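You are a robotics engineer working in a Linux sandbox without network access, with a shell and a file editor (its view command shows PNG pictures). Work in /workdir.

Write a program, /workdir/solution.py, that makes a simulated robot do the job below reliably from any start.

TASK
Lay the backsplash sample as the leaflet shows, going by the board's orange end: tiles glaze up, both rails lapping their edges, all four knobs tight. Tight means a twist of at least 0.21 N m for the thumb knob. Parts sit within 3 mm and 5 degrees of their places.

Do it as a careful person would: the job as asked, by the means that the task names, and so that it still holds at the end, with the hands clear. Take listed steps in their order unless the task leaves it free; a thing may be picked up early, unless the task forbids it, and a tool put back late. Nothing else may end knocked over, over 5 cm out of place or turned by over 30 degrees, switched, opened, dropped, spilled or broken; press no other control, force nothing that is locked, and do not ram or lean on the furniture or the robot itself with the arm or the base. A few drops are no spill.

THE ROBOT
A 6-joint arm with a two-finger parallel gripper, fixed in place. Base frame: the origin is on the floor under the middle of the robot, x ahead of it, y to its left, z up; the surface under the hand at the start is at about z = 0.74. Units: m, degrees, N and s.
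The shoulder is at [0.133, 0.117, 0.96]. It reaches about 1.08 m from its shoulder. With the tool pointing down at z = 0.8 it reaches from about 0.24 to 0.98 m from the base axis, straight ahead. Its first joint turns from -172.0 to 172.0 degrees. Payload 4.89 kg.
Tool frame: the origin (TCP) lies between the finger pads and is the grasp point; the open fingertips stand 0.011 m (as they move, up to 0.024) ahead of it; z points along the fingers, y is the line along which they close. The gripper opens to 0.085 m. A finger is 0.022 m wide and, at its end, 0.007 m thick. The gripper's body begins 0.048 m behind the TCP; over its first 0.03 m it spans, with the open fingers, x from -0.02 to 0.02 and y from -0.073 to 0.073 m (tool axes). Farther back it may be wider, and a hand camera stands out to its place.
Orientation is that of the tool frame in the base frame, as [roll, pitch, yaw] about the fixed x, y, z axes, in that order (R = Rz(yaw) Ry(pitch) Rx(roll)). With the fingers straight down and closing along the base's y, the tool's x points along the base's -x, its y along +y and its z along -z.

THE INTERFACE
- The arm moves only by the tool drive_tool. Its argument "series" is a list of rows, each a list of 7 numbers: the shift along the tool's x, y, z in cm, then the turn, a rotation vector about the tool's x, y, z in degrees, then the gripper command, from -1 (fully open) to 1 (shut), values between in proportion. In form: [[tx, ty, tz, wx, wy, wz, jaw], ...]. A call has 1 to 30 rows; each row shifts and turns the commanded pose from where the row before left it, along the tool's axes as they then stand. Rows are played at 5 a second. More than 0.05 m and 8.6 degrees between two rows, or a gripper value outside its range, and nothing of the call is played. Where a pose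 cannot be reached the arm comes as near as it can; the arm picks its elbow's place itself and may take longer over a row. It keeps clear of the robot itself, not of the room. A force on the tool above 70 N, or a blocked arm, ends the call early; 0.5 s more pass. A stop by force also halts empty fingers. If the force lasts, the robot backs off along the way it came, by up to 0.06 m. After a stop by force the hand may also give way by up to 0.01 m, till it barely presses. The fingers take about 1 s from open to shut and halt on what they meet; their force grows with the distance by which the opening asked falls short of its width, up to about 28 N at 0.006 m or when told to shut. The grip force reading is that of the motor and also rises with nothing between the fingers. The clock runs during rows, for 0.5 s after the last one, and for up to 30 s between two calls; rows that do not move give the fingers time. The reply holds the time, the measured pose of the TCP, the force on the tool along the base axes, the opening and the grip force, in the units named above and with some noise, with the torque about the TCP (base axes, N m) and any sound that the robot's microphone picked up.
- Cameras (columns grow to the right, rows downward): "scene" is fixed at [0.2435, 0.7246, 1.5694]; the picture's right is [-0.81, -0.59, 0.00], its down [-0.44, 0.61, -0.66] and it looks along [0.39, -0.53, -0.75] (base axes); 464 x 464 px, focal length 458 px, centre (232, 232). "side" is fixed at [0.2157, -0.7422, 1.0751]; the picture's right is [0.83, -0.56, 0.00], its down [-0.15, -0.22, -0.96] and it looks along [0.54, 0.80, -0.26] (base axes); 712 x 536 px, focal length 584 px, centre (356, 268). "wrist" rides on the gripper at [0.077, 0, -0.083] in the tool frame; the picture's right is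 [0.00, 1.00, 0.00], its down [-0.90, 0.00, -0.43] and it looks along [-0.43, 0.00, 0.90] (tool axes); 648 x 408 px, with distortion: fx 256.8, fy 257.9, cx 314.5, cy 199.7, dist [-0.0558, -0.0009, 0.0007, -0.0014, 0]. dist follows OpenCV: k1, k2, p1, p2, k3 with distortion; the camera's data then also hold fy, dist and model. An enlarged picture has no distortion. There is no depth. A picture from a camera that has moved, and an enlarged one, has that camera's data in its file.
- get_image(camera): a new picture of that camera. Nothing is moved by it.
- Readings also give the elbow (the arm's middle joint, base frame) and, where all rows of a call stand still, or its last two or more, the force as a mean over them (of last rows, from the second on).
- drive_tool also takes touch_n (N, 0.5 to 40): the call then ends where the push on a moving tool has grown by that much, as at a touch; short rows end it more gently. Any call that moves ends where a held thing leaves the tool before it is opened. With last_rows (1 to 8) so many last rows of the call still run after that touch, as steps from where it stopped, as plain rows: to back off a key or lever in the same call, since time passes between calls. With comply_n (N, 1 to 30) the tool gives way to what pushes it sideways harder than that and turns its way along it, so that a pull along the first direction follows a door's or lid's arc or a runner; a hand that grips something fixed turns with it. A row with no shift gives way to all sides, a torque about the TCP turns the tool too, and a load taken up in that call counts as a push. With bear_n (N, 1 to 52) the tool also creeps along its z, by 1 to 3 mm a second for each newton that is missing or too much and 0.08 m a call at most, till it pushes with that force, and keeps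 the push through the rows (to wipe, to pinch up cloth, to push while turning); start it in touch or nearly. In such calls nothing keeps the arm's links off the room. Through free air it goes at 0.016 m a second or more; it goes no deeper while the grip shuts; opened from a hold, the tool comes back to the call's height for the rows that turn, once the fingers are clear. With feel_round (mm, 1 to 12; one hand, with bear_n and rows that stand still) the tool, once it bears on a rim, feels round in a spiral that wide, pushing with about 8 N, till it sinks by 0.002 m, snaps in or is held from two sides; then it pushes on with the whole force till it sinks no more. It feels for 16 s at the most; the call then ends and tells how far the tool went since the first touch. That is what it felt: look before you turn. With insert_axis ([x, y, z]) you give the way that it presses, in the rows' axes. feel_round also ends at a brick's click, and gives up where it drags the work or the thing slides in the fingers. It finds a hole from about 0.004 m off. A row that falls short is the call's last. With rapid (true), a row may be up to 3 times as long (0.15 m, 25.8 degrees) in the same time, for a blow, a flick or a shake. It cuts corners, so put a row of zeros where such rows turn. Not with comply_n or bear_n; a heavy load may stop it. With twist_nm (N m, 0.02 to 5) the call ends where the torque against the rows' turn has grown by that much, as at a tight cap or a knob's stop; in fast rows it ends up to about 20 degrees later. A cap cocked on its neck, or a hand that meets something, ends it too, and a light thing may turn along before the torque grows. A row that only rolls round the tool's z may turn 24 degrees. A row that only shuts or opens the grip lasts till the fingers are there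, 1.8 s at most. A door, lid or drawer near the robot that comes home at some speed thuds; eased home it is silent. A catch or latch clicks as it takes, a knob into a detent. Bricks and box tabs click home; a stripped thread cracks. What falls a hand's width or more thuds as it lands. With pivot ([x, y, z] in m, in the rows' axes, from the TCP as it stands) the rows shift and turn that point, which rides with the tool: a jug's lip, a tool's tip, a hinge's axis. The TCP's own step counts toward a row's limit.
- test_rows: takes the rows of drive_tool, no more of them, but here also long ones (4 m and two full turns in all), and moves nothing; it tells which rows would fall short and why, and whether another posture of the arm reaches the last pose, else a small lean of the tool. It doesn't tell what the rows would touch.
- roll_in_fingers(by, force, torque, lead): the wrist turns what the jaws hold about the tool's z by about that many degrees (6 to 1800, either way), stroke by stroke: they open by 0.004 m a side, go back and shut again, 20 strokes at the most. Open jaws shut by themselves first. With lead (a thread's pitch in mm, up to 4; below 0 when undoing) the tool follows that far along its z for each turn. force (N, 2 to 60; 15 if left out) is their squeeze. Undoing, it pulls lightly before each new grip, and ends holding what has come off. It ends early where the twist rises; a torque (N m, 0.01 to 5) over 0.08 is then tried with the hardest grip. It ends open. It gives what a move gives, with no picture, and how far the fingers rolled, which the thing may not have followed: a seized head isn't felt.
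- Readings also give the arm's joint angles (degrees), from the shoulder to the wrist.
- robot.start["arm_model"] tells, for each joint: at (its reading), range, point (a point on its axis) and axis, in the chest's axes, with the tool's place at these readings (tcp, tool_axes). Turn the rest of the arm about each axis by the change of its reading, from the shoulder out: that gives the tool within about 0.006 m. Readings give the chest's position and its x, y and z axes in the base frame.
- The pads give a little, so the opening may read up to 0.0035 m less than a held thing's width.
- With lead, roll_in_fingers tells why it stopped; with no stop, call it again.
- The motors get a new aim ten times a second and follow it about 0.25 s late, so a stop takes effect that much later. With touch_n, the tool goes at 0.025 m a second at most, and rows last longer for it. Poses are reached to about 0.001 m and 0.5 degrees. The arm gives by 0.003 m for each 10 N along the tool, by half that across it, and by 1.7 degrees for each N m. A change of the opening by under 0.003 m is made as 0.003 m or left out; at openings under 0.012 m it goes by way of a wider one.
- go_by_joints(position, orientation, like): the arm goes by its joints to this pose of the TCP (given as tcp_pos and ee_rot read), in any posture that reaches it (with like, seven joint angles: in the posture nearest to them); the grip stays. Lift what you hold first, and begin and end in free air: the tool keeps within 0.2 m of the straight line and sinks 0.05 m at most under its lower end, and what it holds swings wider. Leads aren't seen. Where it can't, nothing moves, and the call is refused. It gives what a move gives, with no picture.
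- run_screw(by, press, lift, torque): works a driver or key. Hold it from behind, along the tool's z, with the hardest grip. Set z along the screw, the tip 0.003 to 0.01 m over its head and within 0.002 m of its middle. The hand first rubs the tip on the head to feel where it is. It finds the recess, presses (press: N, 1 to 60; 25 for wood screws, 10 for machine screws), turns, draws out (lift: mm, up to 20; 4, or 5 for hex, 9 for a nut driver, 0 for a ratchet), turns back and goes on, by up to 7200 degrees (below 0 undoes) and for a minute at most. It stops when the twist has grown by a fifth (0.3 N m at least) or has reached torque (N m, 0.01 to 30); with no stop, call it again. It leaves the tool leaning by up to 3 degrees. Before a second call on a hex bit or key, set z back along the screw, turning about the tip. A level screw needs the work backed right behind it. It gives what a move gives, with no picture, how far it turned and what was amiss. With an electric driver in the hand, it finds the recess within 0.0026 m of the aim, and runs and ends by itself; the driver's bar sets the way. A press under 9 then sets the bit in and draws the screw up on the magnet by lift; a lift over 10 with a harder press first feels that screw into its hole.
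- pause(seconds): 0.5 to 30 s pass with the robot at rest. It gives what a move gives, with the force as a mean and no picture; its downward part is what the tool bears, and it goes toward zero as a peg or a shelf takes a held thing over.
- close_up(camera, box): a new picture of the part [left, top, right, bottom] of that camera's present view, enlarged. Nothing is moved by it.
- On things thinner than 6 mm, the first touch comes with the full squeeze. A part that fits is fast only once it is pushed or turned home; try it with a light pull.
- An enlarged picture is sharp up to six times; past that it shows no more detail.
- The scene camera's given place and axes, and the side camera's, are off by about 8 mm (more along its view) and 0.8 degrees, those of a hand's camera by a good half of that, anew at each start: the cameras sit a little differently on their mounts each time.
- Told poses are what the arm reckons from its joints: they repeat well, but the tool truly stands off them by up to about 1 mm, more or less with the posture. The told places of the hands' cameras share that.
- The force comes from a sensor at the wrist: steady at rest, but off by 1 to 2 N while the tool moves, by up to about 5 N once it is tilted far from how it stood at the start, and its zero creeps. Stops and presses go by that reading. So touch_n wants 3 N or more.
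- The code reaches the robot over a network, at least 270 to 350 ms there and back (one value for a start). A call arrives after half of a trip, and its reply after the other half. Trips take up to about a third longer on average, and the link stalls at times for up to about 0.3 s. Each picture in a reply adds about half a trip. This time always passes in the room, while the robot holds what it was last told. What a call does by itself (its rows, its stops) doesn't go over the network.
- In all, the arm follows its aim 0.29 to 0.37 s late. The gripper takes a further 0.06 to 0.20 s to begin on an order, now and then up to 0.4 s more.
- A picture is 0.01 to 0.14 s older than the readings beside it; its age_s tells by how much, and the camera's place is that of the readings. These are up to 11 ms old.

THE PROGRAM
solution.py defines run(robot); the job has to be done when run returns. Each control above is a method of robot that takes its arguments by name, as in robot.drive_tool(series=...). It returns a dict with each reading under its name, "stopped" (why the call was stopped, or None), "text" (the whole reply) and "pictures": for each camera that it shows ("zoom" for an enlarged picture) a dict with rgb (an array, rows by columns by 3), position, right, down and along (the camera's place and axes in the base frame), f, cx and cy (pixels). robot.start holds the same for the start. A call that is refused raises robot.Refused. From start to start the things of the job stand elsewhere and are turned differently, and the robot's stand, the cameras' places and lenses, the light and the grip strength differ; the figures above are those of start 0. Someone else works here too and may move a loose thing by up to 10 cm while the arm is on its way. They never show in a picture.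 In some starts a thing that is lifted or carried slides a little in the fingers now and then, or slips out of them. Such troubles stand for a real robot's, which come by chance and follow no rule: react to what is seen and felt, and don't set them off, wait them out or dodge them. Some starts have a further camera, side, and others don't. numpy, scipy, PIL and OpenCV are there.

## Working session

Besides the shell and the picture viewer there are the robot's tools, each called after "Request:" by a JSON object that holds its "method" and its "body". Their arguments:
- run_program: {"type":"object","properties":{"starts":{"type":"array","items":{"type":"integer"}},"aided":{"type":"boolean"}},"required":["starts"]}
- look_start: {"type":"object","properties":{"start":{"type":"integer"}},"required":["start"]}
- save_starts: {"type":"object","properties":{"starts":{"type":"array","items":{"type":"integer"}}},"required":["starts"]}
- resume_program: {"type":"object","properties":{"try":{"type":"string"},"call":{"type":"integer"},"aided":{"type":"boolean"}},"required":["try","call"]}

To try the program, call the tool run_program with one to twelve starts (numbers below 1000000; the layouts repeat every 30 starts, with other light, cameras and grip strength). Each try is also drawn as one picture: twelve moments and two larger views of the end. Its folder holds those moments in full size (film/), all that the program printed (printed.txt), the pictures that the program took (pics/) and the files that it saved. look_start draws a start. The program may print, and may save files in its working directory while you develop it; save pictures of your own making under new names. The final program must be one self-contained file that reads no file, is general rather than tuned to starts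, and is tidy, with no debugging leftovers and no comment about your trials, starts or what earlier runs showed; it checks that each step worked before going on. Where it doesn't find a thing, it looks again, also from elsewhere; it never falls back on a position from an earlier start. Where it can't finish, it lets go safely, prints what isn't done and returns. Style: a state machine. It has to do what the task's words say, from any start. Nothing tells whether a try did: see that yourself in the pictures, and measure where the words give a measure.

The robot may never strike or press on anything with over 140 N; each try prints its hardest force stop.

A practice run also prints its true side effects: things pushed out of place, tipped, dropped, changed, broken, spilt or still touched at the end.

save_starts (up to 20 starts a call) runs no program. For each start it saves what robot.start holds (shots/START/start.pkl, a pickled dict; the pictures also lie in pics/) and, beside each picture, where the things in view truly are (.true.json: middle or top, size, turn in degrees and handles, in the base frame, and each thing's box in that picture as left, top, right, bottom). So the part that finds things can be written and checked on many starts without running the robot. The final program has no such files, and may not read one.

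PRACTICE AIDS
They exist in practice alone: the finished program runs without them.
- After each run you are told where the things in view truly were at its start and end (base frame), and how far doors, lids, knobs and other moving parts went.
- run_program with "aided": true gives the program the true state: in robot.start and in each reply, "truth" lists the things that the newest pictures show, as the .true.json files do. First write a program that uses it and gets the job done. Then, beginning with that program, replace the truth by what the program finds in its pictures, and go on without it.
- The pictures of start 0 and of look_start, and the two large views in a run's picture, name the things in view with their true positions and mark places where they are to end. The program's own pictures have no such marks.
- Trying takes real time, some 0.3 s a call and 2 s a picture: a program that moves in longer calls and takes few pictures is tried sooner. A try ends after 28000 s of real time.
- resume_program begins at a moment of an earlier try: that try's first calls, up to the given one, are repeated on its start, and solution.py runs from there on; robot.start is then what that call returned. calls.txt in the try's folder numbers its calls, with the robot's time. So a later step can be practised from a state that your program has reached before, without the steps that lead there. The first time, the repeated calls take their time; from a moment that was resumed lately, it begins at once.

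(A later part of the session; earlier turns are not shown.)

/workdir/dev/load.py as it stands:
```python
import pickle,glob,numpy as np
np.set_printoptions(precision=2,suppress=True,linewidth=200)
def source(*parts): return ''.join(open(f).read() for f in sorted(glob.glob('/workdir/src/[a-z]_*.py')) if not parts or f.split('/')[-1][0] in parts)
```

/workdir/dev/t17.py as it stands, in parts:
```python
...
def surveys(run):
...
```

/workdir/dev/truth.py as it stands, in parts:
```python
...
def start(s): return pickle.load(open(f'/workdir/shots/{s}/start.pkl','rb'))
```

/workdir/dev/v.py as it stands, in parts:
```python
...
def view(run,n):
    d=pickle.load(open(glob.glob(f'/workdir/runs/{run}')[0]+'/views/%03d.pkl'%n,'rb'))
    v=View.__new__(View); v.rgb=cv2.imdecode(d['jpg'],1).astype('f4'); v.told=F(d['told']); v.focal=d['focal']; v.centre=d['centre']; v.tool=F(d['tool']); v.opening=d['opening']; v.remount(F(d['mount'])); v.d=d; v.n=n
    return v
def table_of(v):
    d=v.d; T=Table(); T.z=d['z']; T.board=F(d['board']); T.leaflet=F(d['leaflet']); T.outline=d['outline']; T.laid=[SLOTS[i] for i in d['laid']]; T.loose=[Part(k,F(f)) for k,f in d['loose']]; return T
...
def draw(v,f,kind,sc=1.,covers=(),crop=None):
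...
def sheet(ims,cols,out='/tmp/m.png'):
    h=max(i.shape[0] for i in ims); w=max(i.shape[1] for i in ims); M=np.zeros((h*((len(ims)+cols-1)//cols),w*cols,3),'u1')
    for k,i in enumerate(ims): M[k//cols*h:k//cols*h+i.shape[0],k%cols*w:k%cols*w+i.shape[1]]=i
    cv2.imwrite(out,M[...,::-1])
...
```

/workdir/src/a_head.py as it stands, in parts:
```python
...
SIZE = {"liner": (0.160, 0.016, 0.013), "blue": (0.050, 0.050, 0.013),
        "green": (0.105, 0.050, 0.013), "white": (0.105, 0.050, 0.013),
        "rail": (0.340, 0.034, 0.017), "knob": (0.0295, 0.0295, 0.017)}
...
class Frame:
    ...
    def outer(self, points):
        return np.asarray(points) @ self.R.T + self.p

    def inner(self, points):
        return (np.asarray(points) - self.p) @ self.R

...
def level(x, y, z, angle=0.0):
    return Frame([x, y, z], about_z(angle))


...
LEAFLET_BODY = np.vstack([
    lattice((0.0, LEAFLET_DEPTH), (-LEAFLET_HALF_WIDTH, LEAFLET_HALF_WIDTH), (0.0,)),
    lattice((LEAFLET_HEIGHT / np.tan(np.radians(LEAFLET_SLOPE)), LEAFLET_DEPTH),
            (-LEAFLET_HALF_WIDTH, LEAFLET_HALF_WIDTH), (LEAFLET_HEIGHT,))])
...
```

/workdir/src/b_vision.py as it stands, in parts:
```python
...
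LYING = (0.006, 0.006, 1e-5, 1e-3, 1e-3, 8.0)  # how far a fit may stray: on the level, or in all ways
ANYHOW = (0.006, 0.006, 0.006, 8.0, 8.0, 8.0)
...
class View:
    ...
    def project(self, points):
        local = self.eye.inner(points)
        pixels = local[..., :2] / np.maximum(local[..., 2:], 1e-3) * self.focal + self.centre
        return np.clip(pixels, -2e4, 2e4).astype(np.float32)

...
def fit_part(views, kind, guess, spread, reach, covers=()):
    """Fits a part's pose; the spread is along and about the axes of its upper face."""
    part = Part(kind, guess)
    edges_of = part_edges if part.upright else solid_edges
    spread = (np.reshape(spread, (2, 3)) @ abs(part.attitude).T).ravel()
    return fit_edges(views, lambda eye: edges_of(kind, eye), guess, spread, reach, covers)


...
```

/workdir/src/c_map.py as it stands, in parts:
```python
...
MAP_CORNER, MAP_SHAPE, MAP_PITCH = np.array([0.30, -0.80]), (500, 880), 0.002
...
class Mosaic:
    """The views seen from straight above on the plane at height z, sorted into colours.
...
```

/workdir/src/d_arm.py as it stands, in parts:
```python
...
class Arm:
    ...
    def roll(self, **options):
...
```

```bash
cd /workdir && f(){ grep -v "settle\|fit \(board\|knob\|blue\|white\|green\|rail\|liner\) \|cpu\| choose \|find_board\|measure_board\| recover \| make_plan 0" $1 | cut -c1-${2:-230}; }; f runs/017_start106/log.txt | grep -A14 "DEVDROP green at .0.602" | grep -v "^.* loose" ; grep " loose" runs/017_start106/log.txt | tail -2 | cut -c1-600; echo; f runs/017_start106/log.txt | grep -B9 -A6 "the blue part isn't in the" | grep -v " loose"; echo ==107; f runs/017_start107/log.txt | grep -A60 "DEVDROP knob at .0.489" | grep -v "map_parts\|survey\|inspect 1\|make_plan 1" | head -32; echo ==110; f runs/017_start110/log.txt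 300| grep -A22 "DEVDROP white at .0.729" | grep -v "map_parts\|survey"
```

```text
 1090.9 TROUBLE align DEVDROP green at [0.602, 0.332, 0.823] w 0.0623
 1092.9 survey 6 green call 460
 1138.3 map_parts 6 green call 481
 1138.3 make_plan 6 green call 481
 1138.3 inspect 6 green call 481
 1182.1     search rail v [140, 141, 142, 143] sup 0.78 from [0.56, 0.118, 0.797] 93 to [0.5612, 0.1154, 0.7687] -89.7 up [0.0, -0.66, -0.75] low 0.4
 1182.1 make_plan 6 green call 489
 1182.1     plan rail [0.568, 0.115, 0.752] 0.070 [0.0, -5.5, -34.8] [-10.0, 12.0, 0.0] []
 1182.1 drag 6 green call 489
 1182.1     tip pose [0.56, 0.142, 0.792] yaw 90 lean [-0.0, 0.0] shift [-10.3, 12.3, 0.0]
 1203.4     feel None xy [-0.1, -0.1] F [0.3, 0.5, 0.9] T [-0.07, 0.06, -0.01]
 1203.4 TROUBLE drag the rail part isn't felt in its place w 0.0
 1205.4 survey 6 green call 494
 1252.4 map_parts 6 green call 516
 1484.3     loose [('white', [0.536, -0.244, 0.753], 0), ('white', [0.62, -0.46, 0.753], 79), ('white', [0.716, 0.44, 0.753], 0), ('rail', [0.64, -0.16, 0.757], 1), ('white', [0.768, 0.564, 0.753], 74), ('green', [0.604, 0.352, 0.753], 155), ('knob', [0.49, -0.03, 0.757], 0), ('knob', [0.48, 0.226, 0.757], 0), ('knob', [0.498, 0.28, 0.757], 0), ('knob', [0.496, -0.096, 0.757], 0), ('rail', [0.568, 0.116, 0.78], 89)] leaflet [0.9, 0.116, 0.74] 3 z 0.7398
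 1601.2     loose [('white', [0.62, -0.46, 0.753], 81), ('white', [0.536, -0.244, 0.753], 0), ('white', [0.716, 0.44, 0.753], 0), ('white', [0.768, 0.564, 0.753], 69), ('rail', [0.64, -0.16, 0.757], 1), ('knob', [0.48, 0.226, 0.757], 0), ('green', [0.608, 0.352, 0.753], 155), ('knob', [0.49, -0.03, 0.757], 0), ('knob', [0.5, 0.28, 0.757], 0), ('knob', [0.496, -0.094, 0.757], 0), ('rail', [0.568, 0.112, 0.78], 90)] leaflet [0.9, 0.116, 0.74] 3 z 0.7398

  508.9 map_parts 2 blue call 215
  508.9 make_plan 2 blue call 215
  508.9     plan blue [0.812, 0.3, 0.753] 0.070 [-0.0, 0.0, 14.8] [16.0, 0.0, 0.0] []
  508.9 inspect 2 blue call 215
  525.8     search blue v [66, 67, 68] sup 0.82 from [0.812, 0.3, 0.753] 5 to [0.8105, 0.2993, 0.7555] 6.1 up [-0.0, 0.01, 1.0] low 2.2
  525.8 make_plan 2 blue call 221
  525.8     plan blue [0.811, 0.299, 0.755] 0.009 [0.0, 10.0, 14.8] None []
  525.8 pick 2 blue call 221
  542.8 TROUBLE pick the blue part isn't in the fingers as it should be w 0.0
  544.8 survey 2 blue call 229
  544.8     STOP stopped in row 4: the held thing left the tool; the commanded pose is now the measured one [1.4, 0.1, 0.1] [0.8094, 0.3097, 0.8037]
  546.4 TROUBLE survey stopped in row 4: the held thing left the tool; the commanded pose is now the measured one w 0.0
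  548.4 survey 2 blue call 231
  596.2 map_parts 2 blue call 253
==107
 2900.1 TROUBLE align DEVDROP knob at [0.489, 0.024, 0.833] w 0.0405
 2945.0     loose [('knob', [0.574, 0.266, 0.757], 0), ('knob', [0.458, 0.164, 0.757], 0), ('knob!', [0.484, -0.036, 0.77], 153)] leaflet [0.872, 0.176, 0.74] 6 z 0.7405
 2961.6     search knob v [326, 327, 328] sup 0.75 from [0.484, -0.036, 0.77] 153 to [0.4819, -0.0338, 0.7525] 30.2 up [0.0, 0.0, -1.0] low 0.0
 2961.6 pick 14 knob call 1217
 2978.5     picked knob [11.1, 6.4, -23.9] up [0.9, 0.5, -0.0] w 0.0288 [-12.2, -0.0, 24.6]
 2978.5 park 14 knob call 1222
 2986.8     feel None xy [1.0, -0.4] F [1.2, 2.8, 0.6] T [-0.28, 0.24, -0.23]
 2986.8     SOUND ['heard: thud']
 2989.7 pick 14 knob call 1227
 3010.7 TROUBLE pick the knob part isn't in the fingers as it should be w 0.0
 3061.3     loose [('knob', [0.456, 0.162, 0.757], 0), ('knob', [0.576, 0.264, 0.757], 0), ('knob!', [0.634, 0.202, 0.793], 93)] leaflet [0.872, 0.176, 0.74] 6 z 0.7405
 3078.0     search knob v [339, 340, 341] sup 0.61 from [0.634, 0.202, 0.793] 93 to [0.64, 0.1955, 0.7837] 96.3 up [0.87, -0.01, 0.49] low 12.1
 3078.0 TROUBLE make_plan no way shows to get at the knob part w 0.0848
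 3125.1     loose [('knob', [0.456, 0.162, 0.757], 0), ('knob', [0.574, 0.266, 0.757], 0), ('knob!', [0.584, 0.29, 0.793], 76)] leaflet [0.872, 0.176, 0.74] 6 z 0.7405
 3142.5     search knob v [352, 353, 354] sup 0.49 from [0.584, 0.29, 0.793] 76 to [0.5858, 0.2866, 0.7762] -2.6 up [0.95, -0.0, 0.31] low 4.2
 3142.5 TROUBLE inspect the knob part isn't where it was seen w 0.0848
 3189.1     loose [('knob', [0.574, 0.266, 0.757], 0), ('knob', [0.456, 0.162, 0.757], 0), ('knob!', [0.776, 0.016, 0.793], 178)] leaflet [0.872, 0.176, 0.74] 6 z 0.7405
 3206.6     search knob v [365, 366, 367] sup 0.45 from [0.776, 0.016, 0.793] 178 to [0.7808, 0.0185, 0.79] 86.8 up [0.99, 0.0, -0.16] low 19.4
 3206.6 TROUBLE inspect the knob part isn't where it was seen w 0.0848
 3253.3     loose [('knob', [0.456, 0.162, 0.757], 0), ('knob', [0.576, 0.264, 0.757], 0), ('knob!', [0.592, 0.024, 0.818], 178)] leaflet [0.872, 0.176, 0.74] 6 z 0.7405
 3269.9     search knob v [378, 379, 380] sup 0.51 from [0.592, 0.024, 0.818] 178 to [0.5907, 0.0271, 0.77] 85.6 up [1.0, 0.0, 0.0] low -0.0
 3269.9 TROUBLE inspect the knob part isn't where it was seen w 0.0848
 3275.5 END laid 14 tight 1 board [0.6966, 0.1993, 0.7605]
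==110
 2499.5 TROUBLE align DEVDROP white at [0.729, 0.309, 0.823] w 0.0624
 2545.8     loose [('white', [0.712, 0.344, 0.753], 0), ('rail', [0.64, -0.2, 0.757], -2), ('rail', [0.668, 0.3, 0.757], 174), ('knob', [0.512, 0.176, 0.757], 0), ('knob', [0.482, 0.232, 0.757], 0), ('knob', [0.552, -0.136, 0.757], 0), ('knob', [0.472, -0.04, 0.757], 0)] leaflet [0.896, 0.116, 0.74]
 2545.8 make_plan 9 white call 1074
 2545.8     plan white [0.712, 0.344, 0.753] 0.081 [12.0, 0.0, 14.8] [15.0, 18.0, 0.0] []
 2545.8 inspect 9 white call 1074
 2564.8     search white v [342, 343, 344] sup 0.81 from [0.712, 0.344, 0.753] 0 to [0.7132, 0.342, 0.7526] 0.6 up [0.0, 0.0, 1.0] low 0.0
 2564.8 make_plan 9 white call 1080
 2564.8     plan white [0.713, 0.342, 0.753] 0.081 [12.0, 0.0, 14.8] [8.0, 23.0, 0.0] []
 2564.8 drag 9 white call 1080
 2564.8     tip pose [0.717, 0.347, 0.777] yaw 1 lean [-0.0, 0.0] shift [8.2, 22.6, 0.0]
 2581.4     feel -0.2 xy [-0.5, 0.2] F [0.3, -0.5, -0.5] T [0.06, 0.0, -0.01]
 2586.2 make_plan 9 white call 1086
 2586.2     plan white [0.721, 0.365, 0.753] 0.007 [12.0, 0.0, 14.8] None []
 2586.2 inspect 9 white call 1086
 2600.3     search white v [345, 346, 347] sup 0.85 from [0.721, 0.365, 0.753] 1 to [0.72, 0.3607, 0.7526] -2.5 up [0.0, 0.0, 1.0] low 0.0
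 2600.3 make_plan 9 white call 1093
 2600.3     plan white [0.72, 0.361, 0.753] 0.008 [12.0, 0.0, 14.8] None []
 2600.3 pick 9 white call 1093
 2619.5     picked white [12.0, 0.0, 14.8] up [0.0, 0.0, 1.0] w 0.0499 [12.0, 0.0, 15.3]
 2619.5 align 9 white call 1100
 2634.7 lower 9 white call 1108
```

```bash
cd /workdir && grep -A7 "^ 2634.7 lower" runs/017_start110/log.txt | cut -c1-150; grep " loose" runs/017_start110/log.txt | tail -1 | cut -c1-300;  grep -n "search \(white\|liner\|green\)" runs/017_start110/log.txt runs/017_start104/log.txt | cut -c12-190 | awk '{ if ($0 ~ /sup 0\.[0-6]/) print }'; python - <<'E'
import sys; sys.path.insert(0,'/workdir/dev')
from v import *
from t17 import surveys
for r in ('017_start110','017_start106'): print(surveys(r))
ims=[view('017_start106',66).rgb,view('017_start106',69).rgb]
sheet([i.astype('u1') for i in ims],2,'/tmp/n.png')
E
```

```text
 2634.7 lower 9 white call 1108
 2636.7 check 9 white call 1109
 2644.1     fit white v [351] sup 1.00 d [-0.11, 0.19, 0.0] [0.0, 0.0, -0.17] at [0.788, -0.0801, 0.7726] -83.8
 2655.8     feel -0.3 xy [-0.2, 0.1] F [0.5, -0.7, -0.3] T [0.07, 0.03, -0.01]
 2655.8 choose 9 white call 1117
 2655.8 make_plan 10 white call 1117
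 2655.8 TROUBLE make_plan no white part shows w 0.0
 2655.8 recover 10 white call 1117
 2891.6     loose [('rail', [0.644, -0.2, 0.757], -2), ('rail', [0.668, 0.3, 0.757], 174), ('knob', [0.472, -0.042, 0.757], 0), ('knob', [0.552, -0.138, 0.757], 0), ('knob', [0.512, 0.174, 0.757], 0), ('knob', [0.482, 0.232, 0.757], 0)] leaflet [0.896, 0.116, 0.74] 5 z 0.7396
art110/log.txt:123:  504.0     search liner v [61, 62, 63] sup 0.00 from [0.528, 0.04, 0.753] -90 to [0.5278, 0.0402, 0.7526] -89.5 up [0.0, -0.0, 1.0] low 0.0
art110/log.txt:610: 2081.1     search white v [265, 266, 267] sup 0.00 from [0.671, -0.269, 0.753] 1 to [0.6706, -0.2663, 0.7526] 5.0 up [-0.0, 0.0, -1.0] low -0.0
art110/log.txt:625: 2144.6     search white v [278, 279, 280] sup 0.00 from [0.672, -0.268, 0.753] 5 to [0.6706, -0.2664, 0.7526] 5.0 up [-0.0, 0.0, -1.0] low -0.0
art110/log.txt:641: 2210.9     search white v [291, 292, 293] sup 0.00 from [0.672, -0.268, 0.753] 5 to [0.6706, -0.2664, 0.7526] 5.0 up [-0.0, 0.0, -1.0] low -0.0
art104/log.txt:192:  668.2     search green v [86, 87, 88] sup 0.00 from [0.516, 0.336, 0.753] 43 to [0.5177, 0.336, 0.7526] 43.4 up [-0.0, -0.0, -1.0] low -0.0
art104/log.txt:426: 1448.4     search white v [181, 182, 183] sup 0.00 from [0.764, -0.112, 0.787] 81 to [0.7632, -0.1133, 0.7844] 81.7 up [0.0, 0.0, -1.0] low 31.4
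[(0, 13), (15, 25), (34, 44), (48, 58), (64, 74), (83, 93), (97, 107), (121, 131), (145, 155), (166, 176), (183, 193), (208, 218), (231, 241), (245, 255), (268, 278), (281, 291), (294, 304), (311, 321), (332, 342), (352, 362), (362, 372), (372, 382), (382, 392)]
[(0, 13), (15, 25), (32, 42), (56, 66), (70, 80), (98, 108), (130, 140), (144, 154), (158, 168), (172, 182), (186, 196)]
```

```bash
cd /workdir && grep -n "2978.5\|2986.8\|2989.7" runs/017_start107/log.txt | cut -c1-150; awk '$1>=1221 && $1<=1227' runs/017_start107/calls.txt | cut -c1-220; python - <<'E'
import sys; sys.path.insert(0,'/workdir/dev')
from v import *
ims=[]
for n in (326,329):
    v=view('017_start107',n); T=table_of(v); im=v.rgb.astype('u1').copy()
    print(n,v.d['state'],[(k,f[0]) for k,f in v.d['loose']])
    o=T.outline; pts=np.vstack([np.linspace(a,b,60) for a,b in zip(o,np.roll(o,-1,0))]); P=np.column_stack([pts,np.full(len(pts),T.z)]); P=P[v.eye.inner(P)[:,2]>.02]
    for p in v.project(P): cv2.circle(im,tuple(p.astype(int)),1,(255,0,0),-1)
    ims.append(im)
vs=[view('017_start107',n) for n in range(329,337)]; M=Mosaic(vs,T.z+.011,[T.leaflet.outer(LEAFLET_BODY)]); im=np.clip(M.colour,0,255).astype('u1'); cv2.polylines(im,[np.rint((T.outline-MAP_CORNER)/MAP_PITCH)[:,::-1].astype('i4')],True,(255,0,0))
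ims.append(im[:408,150:800][::-1,::-1].copy()); print(T.outline)
sheet(ims,2)
E
```

```text
884: 2978.5     picked knob [11.1, 6.4, -23.9] up [0.9, 0.5, -0.0] w 0.0288 [-12.2, -0.0, 24.6]
885: 2978.5 park 14 knob call 1222
886: 2986.8     feel None xy [1.0, -0.4] F [1.2, 2.8, 0.6] T [-0.28, 0.24, -0.23]
887: 2986.8     SOUND ['heard: thud']
888: 2989.7 choose 14 knob call 1227
889: 2989.7 make_plan 14 knob call 1227
890: 2989.7 pick 14 knob call 1227
1221 2976.6 s drive_tool
1222 2978.5 s drive_tool
1223 2984.3 s drive_tool
1224 2985.7 s drive_tool
1225 2986.8 s drive_tool
1226 2988.6 s drive_tool
1227 2989.7 s drive_tool
326 inspect [('knob', array([0.57, 0.27, 0.76])), ('knob', array([0.46, 0.16, 0.76])), ('knob', array([ 0.49, -0.03,  0.76]))]
329 survey [('knob', array([0.57, 0.27, 0.76])), ('knob', array([0.46, 0.16, 0.76])), ('knob', array([ 0.49, -0.03,  0.76]))]
[[ 1.17 -0.44]
 [ 1.16  0.55]
 [ 1.16  0.78]
 [ 1.15  0.79]
 [ 1.14  0.8 ]
 [ 1.14  0.81]
 [ 1.13  0.83]
 [ 1.11  0.84]
 [ 1.11  0.85]
 [ 1.09  0.87]
 [ 1.07  0.87]
 [ 0.95  0.87]
 [ 0.83  0.87]
 [ 0.44  0.87]
 [ 0.44  0.85]
 [ 0.44  0.82]
 [ 0.44  0.76]
 [ 0.44  0.22]
 [ 0.44 -0.42]
 [ 0.45 -0.47]
 [ 0.46 -0.47]
 [ 0.91 -0.49]
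 [ 0.96 -0.49]
 [ 1.1  -0.48]
 [ 1.16 -0.47]
 [ 1.17 -0.46]]
```

View /tmp/m.png

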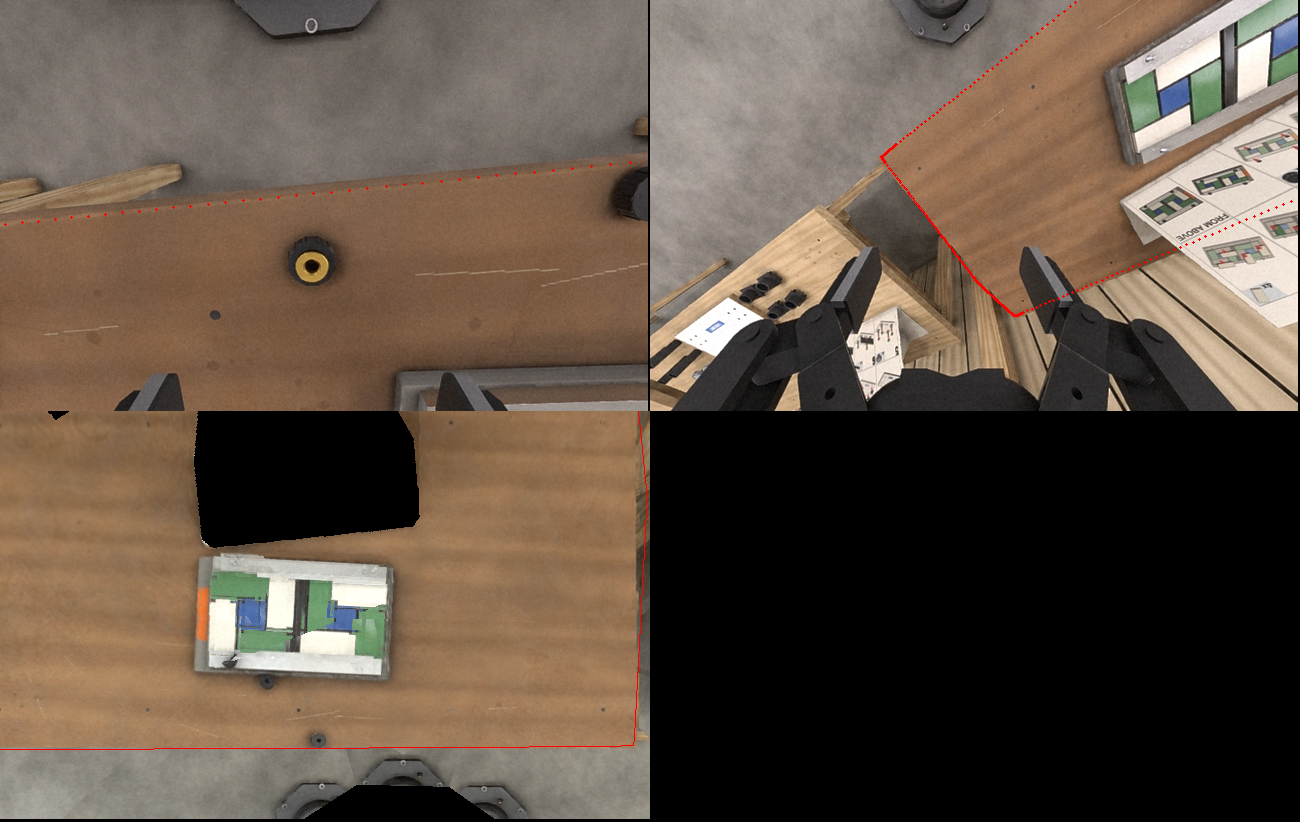

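```bash
cd /workdir && cat > solution.py <<'E'
def run(robot):
    print(robot.start["text"]); print({k:v for k,v in robot.start.items() if k not in ("text","pictures","arm_model")})
E
head -3 runs/017_start107/calls.txt; ls runs/017_start107
```

```text
1 1.4 s drive_tool
2 3.8 s drive_tool
3 4.1 s close_up
calls.txt
film
film.png
log.txt
pics
printed.txt
solution.py
views
```

Request:
{"method": "resume_program", "body": {"try": "017_start107", "call": 1225}}

```text
start 107: the program ran to its end; ended at 2987 s after 0 calls; force stops 0; side effects: splash knob is still touched; picture: runs/018_start107/film.png
truly, at the start (base frame, m): tile sample board middle [0.698, 0.21, 0.764], turned -93.0 degrees; black liner tile middle [0.513, 0.153, 0.746], turned 9.0 degrees; blue square tile middle [0.909, 0.516, 0.746], turned 105.0 degrees; green long tile middle [0.53, 0.559, 0.746], turned -90.0 degrees; green long tile middle [0.585, 0.694, 0.746], turned 172.0 degrees; white long tile middle [0.703, 0.527, 0.746], turned -6.0 degrees; white long tile middle [0.808, 0.661, 0.746], turned -121.0 degrees; blue square tile middle [0.796, -0.136, 0.746], turned 100.0 degrees; white long tile middle [0.554, -0.137, 0.746], turned -178.0 degrees; white long tile middle [0.511, -0.289, 0.746], turned 28.0 degrees; green long tile middle [0.693, -0.113, 0.746], turned -3.0 degrees; green long tile middle [0.751, -0.312, 0.746], turned 55.0 degrees; edge rail middle [0.645, 0.453, 0.748], turned 180.0 degrees; edge rail middle [0.655, -0.044, 0.748], turned 0.0 degrees; thumb knob middle [0.52, 0.389, 0.748], turned 142.0 degrees; thumb knob middle [0.487, 0.273, 0.748], turned 66.0 degrees
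truly, at the end (base frame, m): tile sample board middle [0.698, 0.21, 0.764], turned -93.0 degrees; black liner tile middle [0.698, 0.2, 0.766], turned 87.0 degrees; blue square tile middle [0.692, 0.108, 0.766], turned 87.0 degrees; green long tile middle [0.645, 0.267, 0.766], turned -93.0 degrees; green long tile middle [0.722, 0.16, 0.766], turned 177.0 degrees; white long tile middle [0.677, 0.349, 0.766], turned -2.0 degrees; white long tile middle [0.639, 0.137, 0.766], turned -93.0 degrees; blue square tile middle [0.702, 0.292, 0.766], turned 87.0 degrees; white long tile middle [0.726, 0.237, 0.766], turned 177.0 degrees; white long tile middle [0.746, 0.076, 0.766], turned 87.0 degrees; green long tile middle [0.759, 0.317, 0.766], turned -93.0 degrees; green long tile middle [0.662, 0.054, 0.766], turned -2.0 degrees; edge rail middle [0.605, 0.204, 0.768], turned -93.0 degrees; edge rail middle [0.789, 0.194, 0.768], turned 87.0 degrees; thumb knob middle [0.606, 0.334, 0.785], turned 115.0 degrees; thumb knob middle [0.574, 0.265, 0.748], turned -126.0 degrees
time_s: 2986.8
tcp_pos: [0.4628, -0.0326, 0.8289]
ee_rot: [179.9, 33.1, -179.8]
contact_force: [1.2, 2.8, 0.6]
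wrist_torque: [-0.28, 0.24, -0.23]
width: 0.0288
finger_force: 20.6
joint angles: [-36.4, 13.0, 0.0, 159.2, 199.7, 71.0, -31.9]
elbow: [0.1411, -0.0511, 1.3741]
out of reach, approached as far as the arm can: row 1 (row 1: the arm would meet the robot's body; short by 0.034 m and 1.0 degrees)
joints allow a turn about the tool's z of: [0.0, -140.0]
chest position: [0.0001, -0.0001, 0.96]
chest axes: [[1.0, 0.0, 0.0], [0.0, 1.0, 0.0], [0.0, 0.0, 1.0]]
{'stopped': None, 'time_s': 2986.8, 'tcp_pos': [0.4628, -0.0326, 0.8289], 'ee_rot': [179.9, 33.1, -179.8], 'contact_force': [1.2, 2.8, 0.6], 'wrist_torque': [-0.28, 0.24, -0.23], 'width': 0.0288, 'finger_force': 20.6, 'joint angles': [-36.4, 13.0, 0.0, 159.2, 199.7, 71.0, -31.9], 'elbow': [0.1411, -0.0511, 1.3741], 'out of reach, approached as far as the arm can': "row 1 (row 1: the arm would meet the robot's body; short by 0.034 m and 1.0 degrees)", "joints allow a turn about the tool's z of": [0.0, -140.0], 'chest position': [0.0001, -0.0001, 0.96], 'chest axes': [[1.0, 0.0, 0.0], [0.0, 1.0, 0.0], [0.0, 0.0, 1.0]]}
```

```bash
cd /workdir && python - <<'E'
import sys; sys.path.insert(0,'/workdir/dev')
from v import *
from t15 import drawS
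vs=[view('017_start106',n) for n in (66,67,68)]; z=vs[0].d['z']
for v in vs: print(v.eye.p)
g=level(.8105,.2993,z+.013,6.1)
for sp in (LYING,ANYHOW):
    f=fit_part(vs,'blue',g,sp,.003); print(f.support,f.frame.p*1000,f.frame.R[2])
print([round(fit_part([v],'blue',g,LYING,.003).support,2) for v in vs],[fit_part([v],'blue',g,LYING,.003).frame.p*1000 for v in vs])
sheet([draw(v,f.frame,'blue',2,crop=(500,400)) for v in vs],3)
E
```

```text
[0.74 0.27 0.94]
[0.76 0.36 0.94]
[0.81 0.23 0.94]
0.7296918767507002 [811.26 299.33 752.8 ] [0. 0. 1.]
1.0 [810.53 299.29 755.45] [-0.    0.02  1.  ]
[0.89, 1.0, 0.94] [array([811.63, 299.49, 752.8 ]), array([810.96, 298.5 , 752.8 ]), array([810.28, 300.46, 752.8 ])]Traceback (most recent call last):
  File "<stdin>", line 10, in <module>
  File "/workdir/dev/v.py", line 21, in draw
    P,A,O,_,W=measure_edges(v,v.clear_mask(covers),f,e,.0012)
    ^^^^^^^^^
ValueError: too many values to unpack (expected 5)
```

View /tmp/m.png

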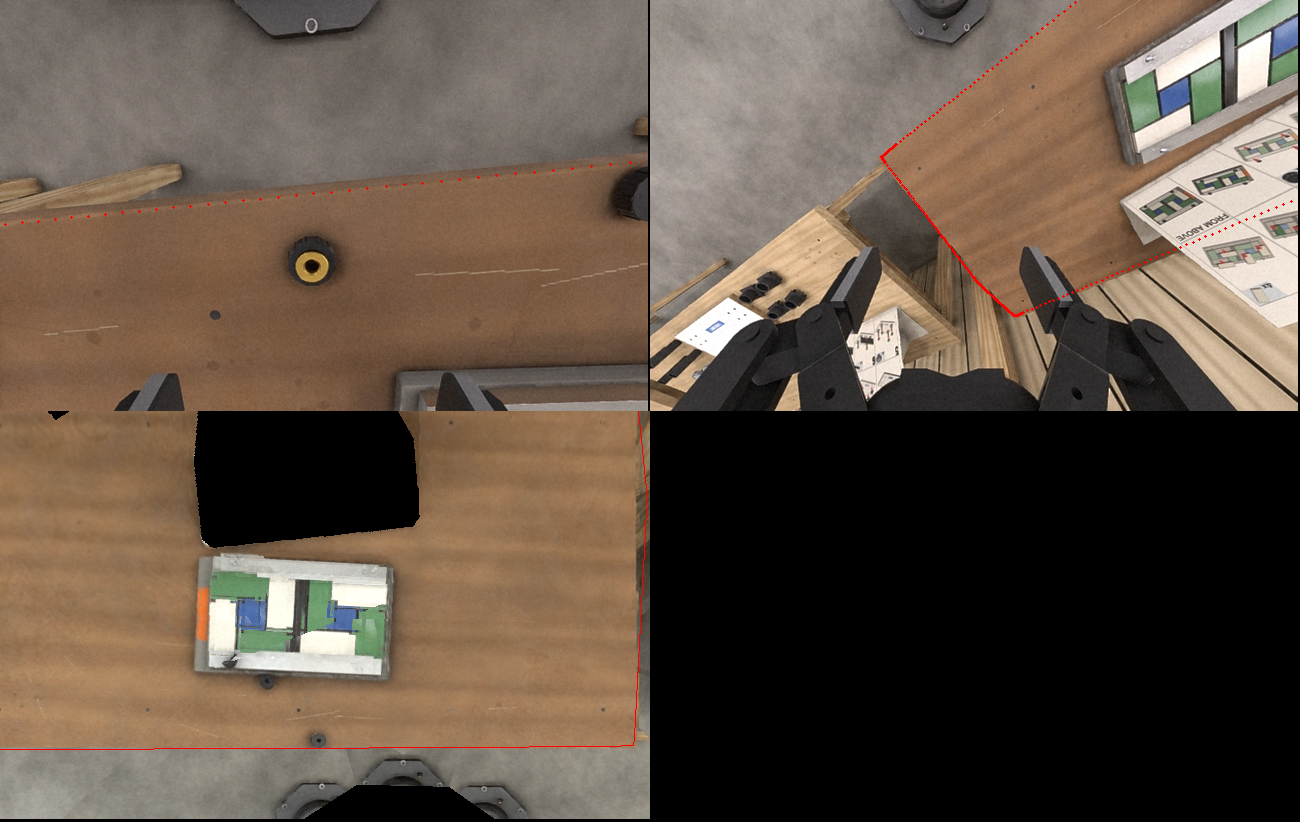

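```bash
cd /workdir && sed -i 's/P,A,O,_,W=measure_edges(v,v.clear_mask(covers),f,e,.0012)/P,A,O,_,W,_S=measure_edges(v,v.clear_mask(covers),f,e,.0012)/' dev/v.py && python - <<'E'
import sys; sys.path.insert(0,'/workdir/dev')
from v import *
for run in ('017_start104','017_start105','017_start106','017_start107','017_start110','017_start113'):
    out=[]
    for l in open(f'runs/{run}/log.txt'):
        m=re.search(r'search (\w+) v (\[.*?\]) sup (\S+) from .* to (\[.*?\]) (\S+) up (\[.*?\]) low (\S+)',l)
        if m and eval(m[6])[2]==1 and abs(float(m[7]))<3:
            vs=[view(run,n) for n in eval(m[2])]; z=vs[0].d['z']; p=eval(m[4]); g=level(p[0],p[1],z+SIZE[m[1]][2],float(m[5]))
            f=fit_part(vs,m[1],g,ANYHOW,.003); out.append('%s%.1f/%s'%(m[1][0],1000*(f.frame.p[2]-g.p[2]),m[3][1:]))
    print(run,' '.join(out))
vs=[view('017_start106',n) for n in (66,67,68)]
sheet([v.rgb.astype('u1')[50:330,130:520] for v in vs]+[view('017_start106',69).rgb.astype('u1')[50:330,130:520]],4)
E
```

```text
017_start104 l0.2/.95 b1.0/.79 b0.8/.80 b1.3/.73 g0.8/.72 g0.8/.77 g0.7/.78 g1.1/.74 g0.7/.80 g0.8/.80 w0.2/.84 w0.6/.86 r-0.5/.93 r-0.5/.95 r-0.3/.93 r-0.3/.95 k0.5/.97 k0.6/.95 k0.4/.91 k0.5/.94 k0.8/.95
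017_start105 l0.2/.75 b2.0/.80 b2.1/.78 b1.6/.80 g1.2/.79 g1.5/.91 g1.0/.88 w0.7/.80 w0.9/.84 w0.8/.78 r-0.5/.80 r-0.2/.90 r-0.5/.81 k0.3/.91 k0.2/.92 k0.0/.91 k0.4/.90
017_start106 b1.7/.78 b2.1/.74 b2.0/.79 b2.6/.82 b2.6/.79 b2.0/.79 g1.5/.78 g1.9/.81 g1.7/.82
017_start107 l0.1/.78 l0.3/.79 b1.3/.77 b0.8/.82 b0.7/.67 b1.1/.79 b1.3/.78 g1.1/.81 g1.1/.83 w0.6/.88 w0.7/.85 w0.7/.83 w0.2/.88 w0.4/.78 w0.4/.87 r-0.5/.95 r-0.6/.94 r-0.3/.90 k0.6/.97 k0.3/.96
017_start110 l-0.1/.83 l0.1/.88 l0.2/.00 l0.2/.89 b1.4/.77 b1.5/.77 b1.3/.80 b1.6/.74 b1.4/.81 g1.0/.81 g1.4/.78 g1.3/.73 g1.0/.79 g1.4/.81 w0.6/.85 w0.8/.76 w0.7/.74 w0.5/.87 w0.5/.85 w0.5/.89 w0.5/.82 w0.5/.81 w0.6/.85
017_start113 l0.4/.88 g0.5/.92 g1.3/.85 g1.1/.81 g1.1/.85 g0.8/.86 g1.7/.73 g0.9/.88 w0.2/.85 w0.5/.90 w0.7/.82 w0.4/.87 w0.7/.90 w1.0/.83 w0.6/.88 w0.3/.90 r-0.3/.96 r-0.4/.98 r-0.5/.95 k1.2/.95 k0.9/.95 k1.5/.98 k1.4/.95 k1.2/.95 k1.0/.97
```

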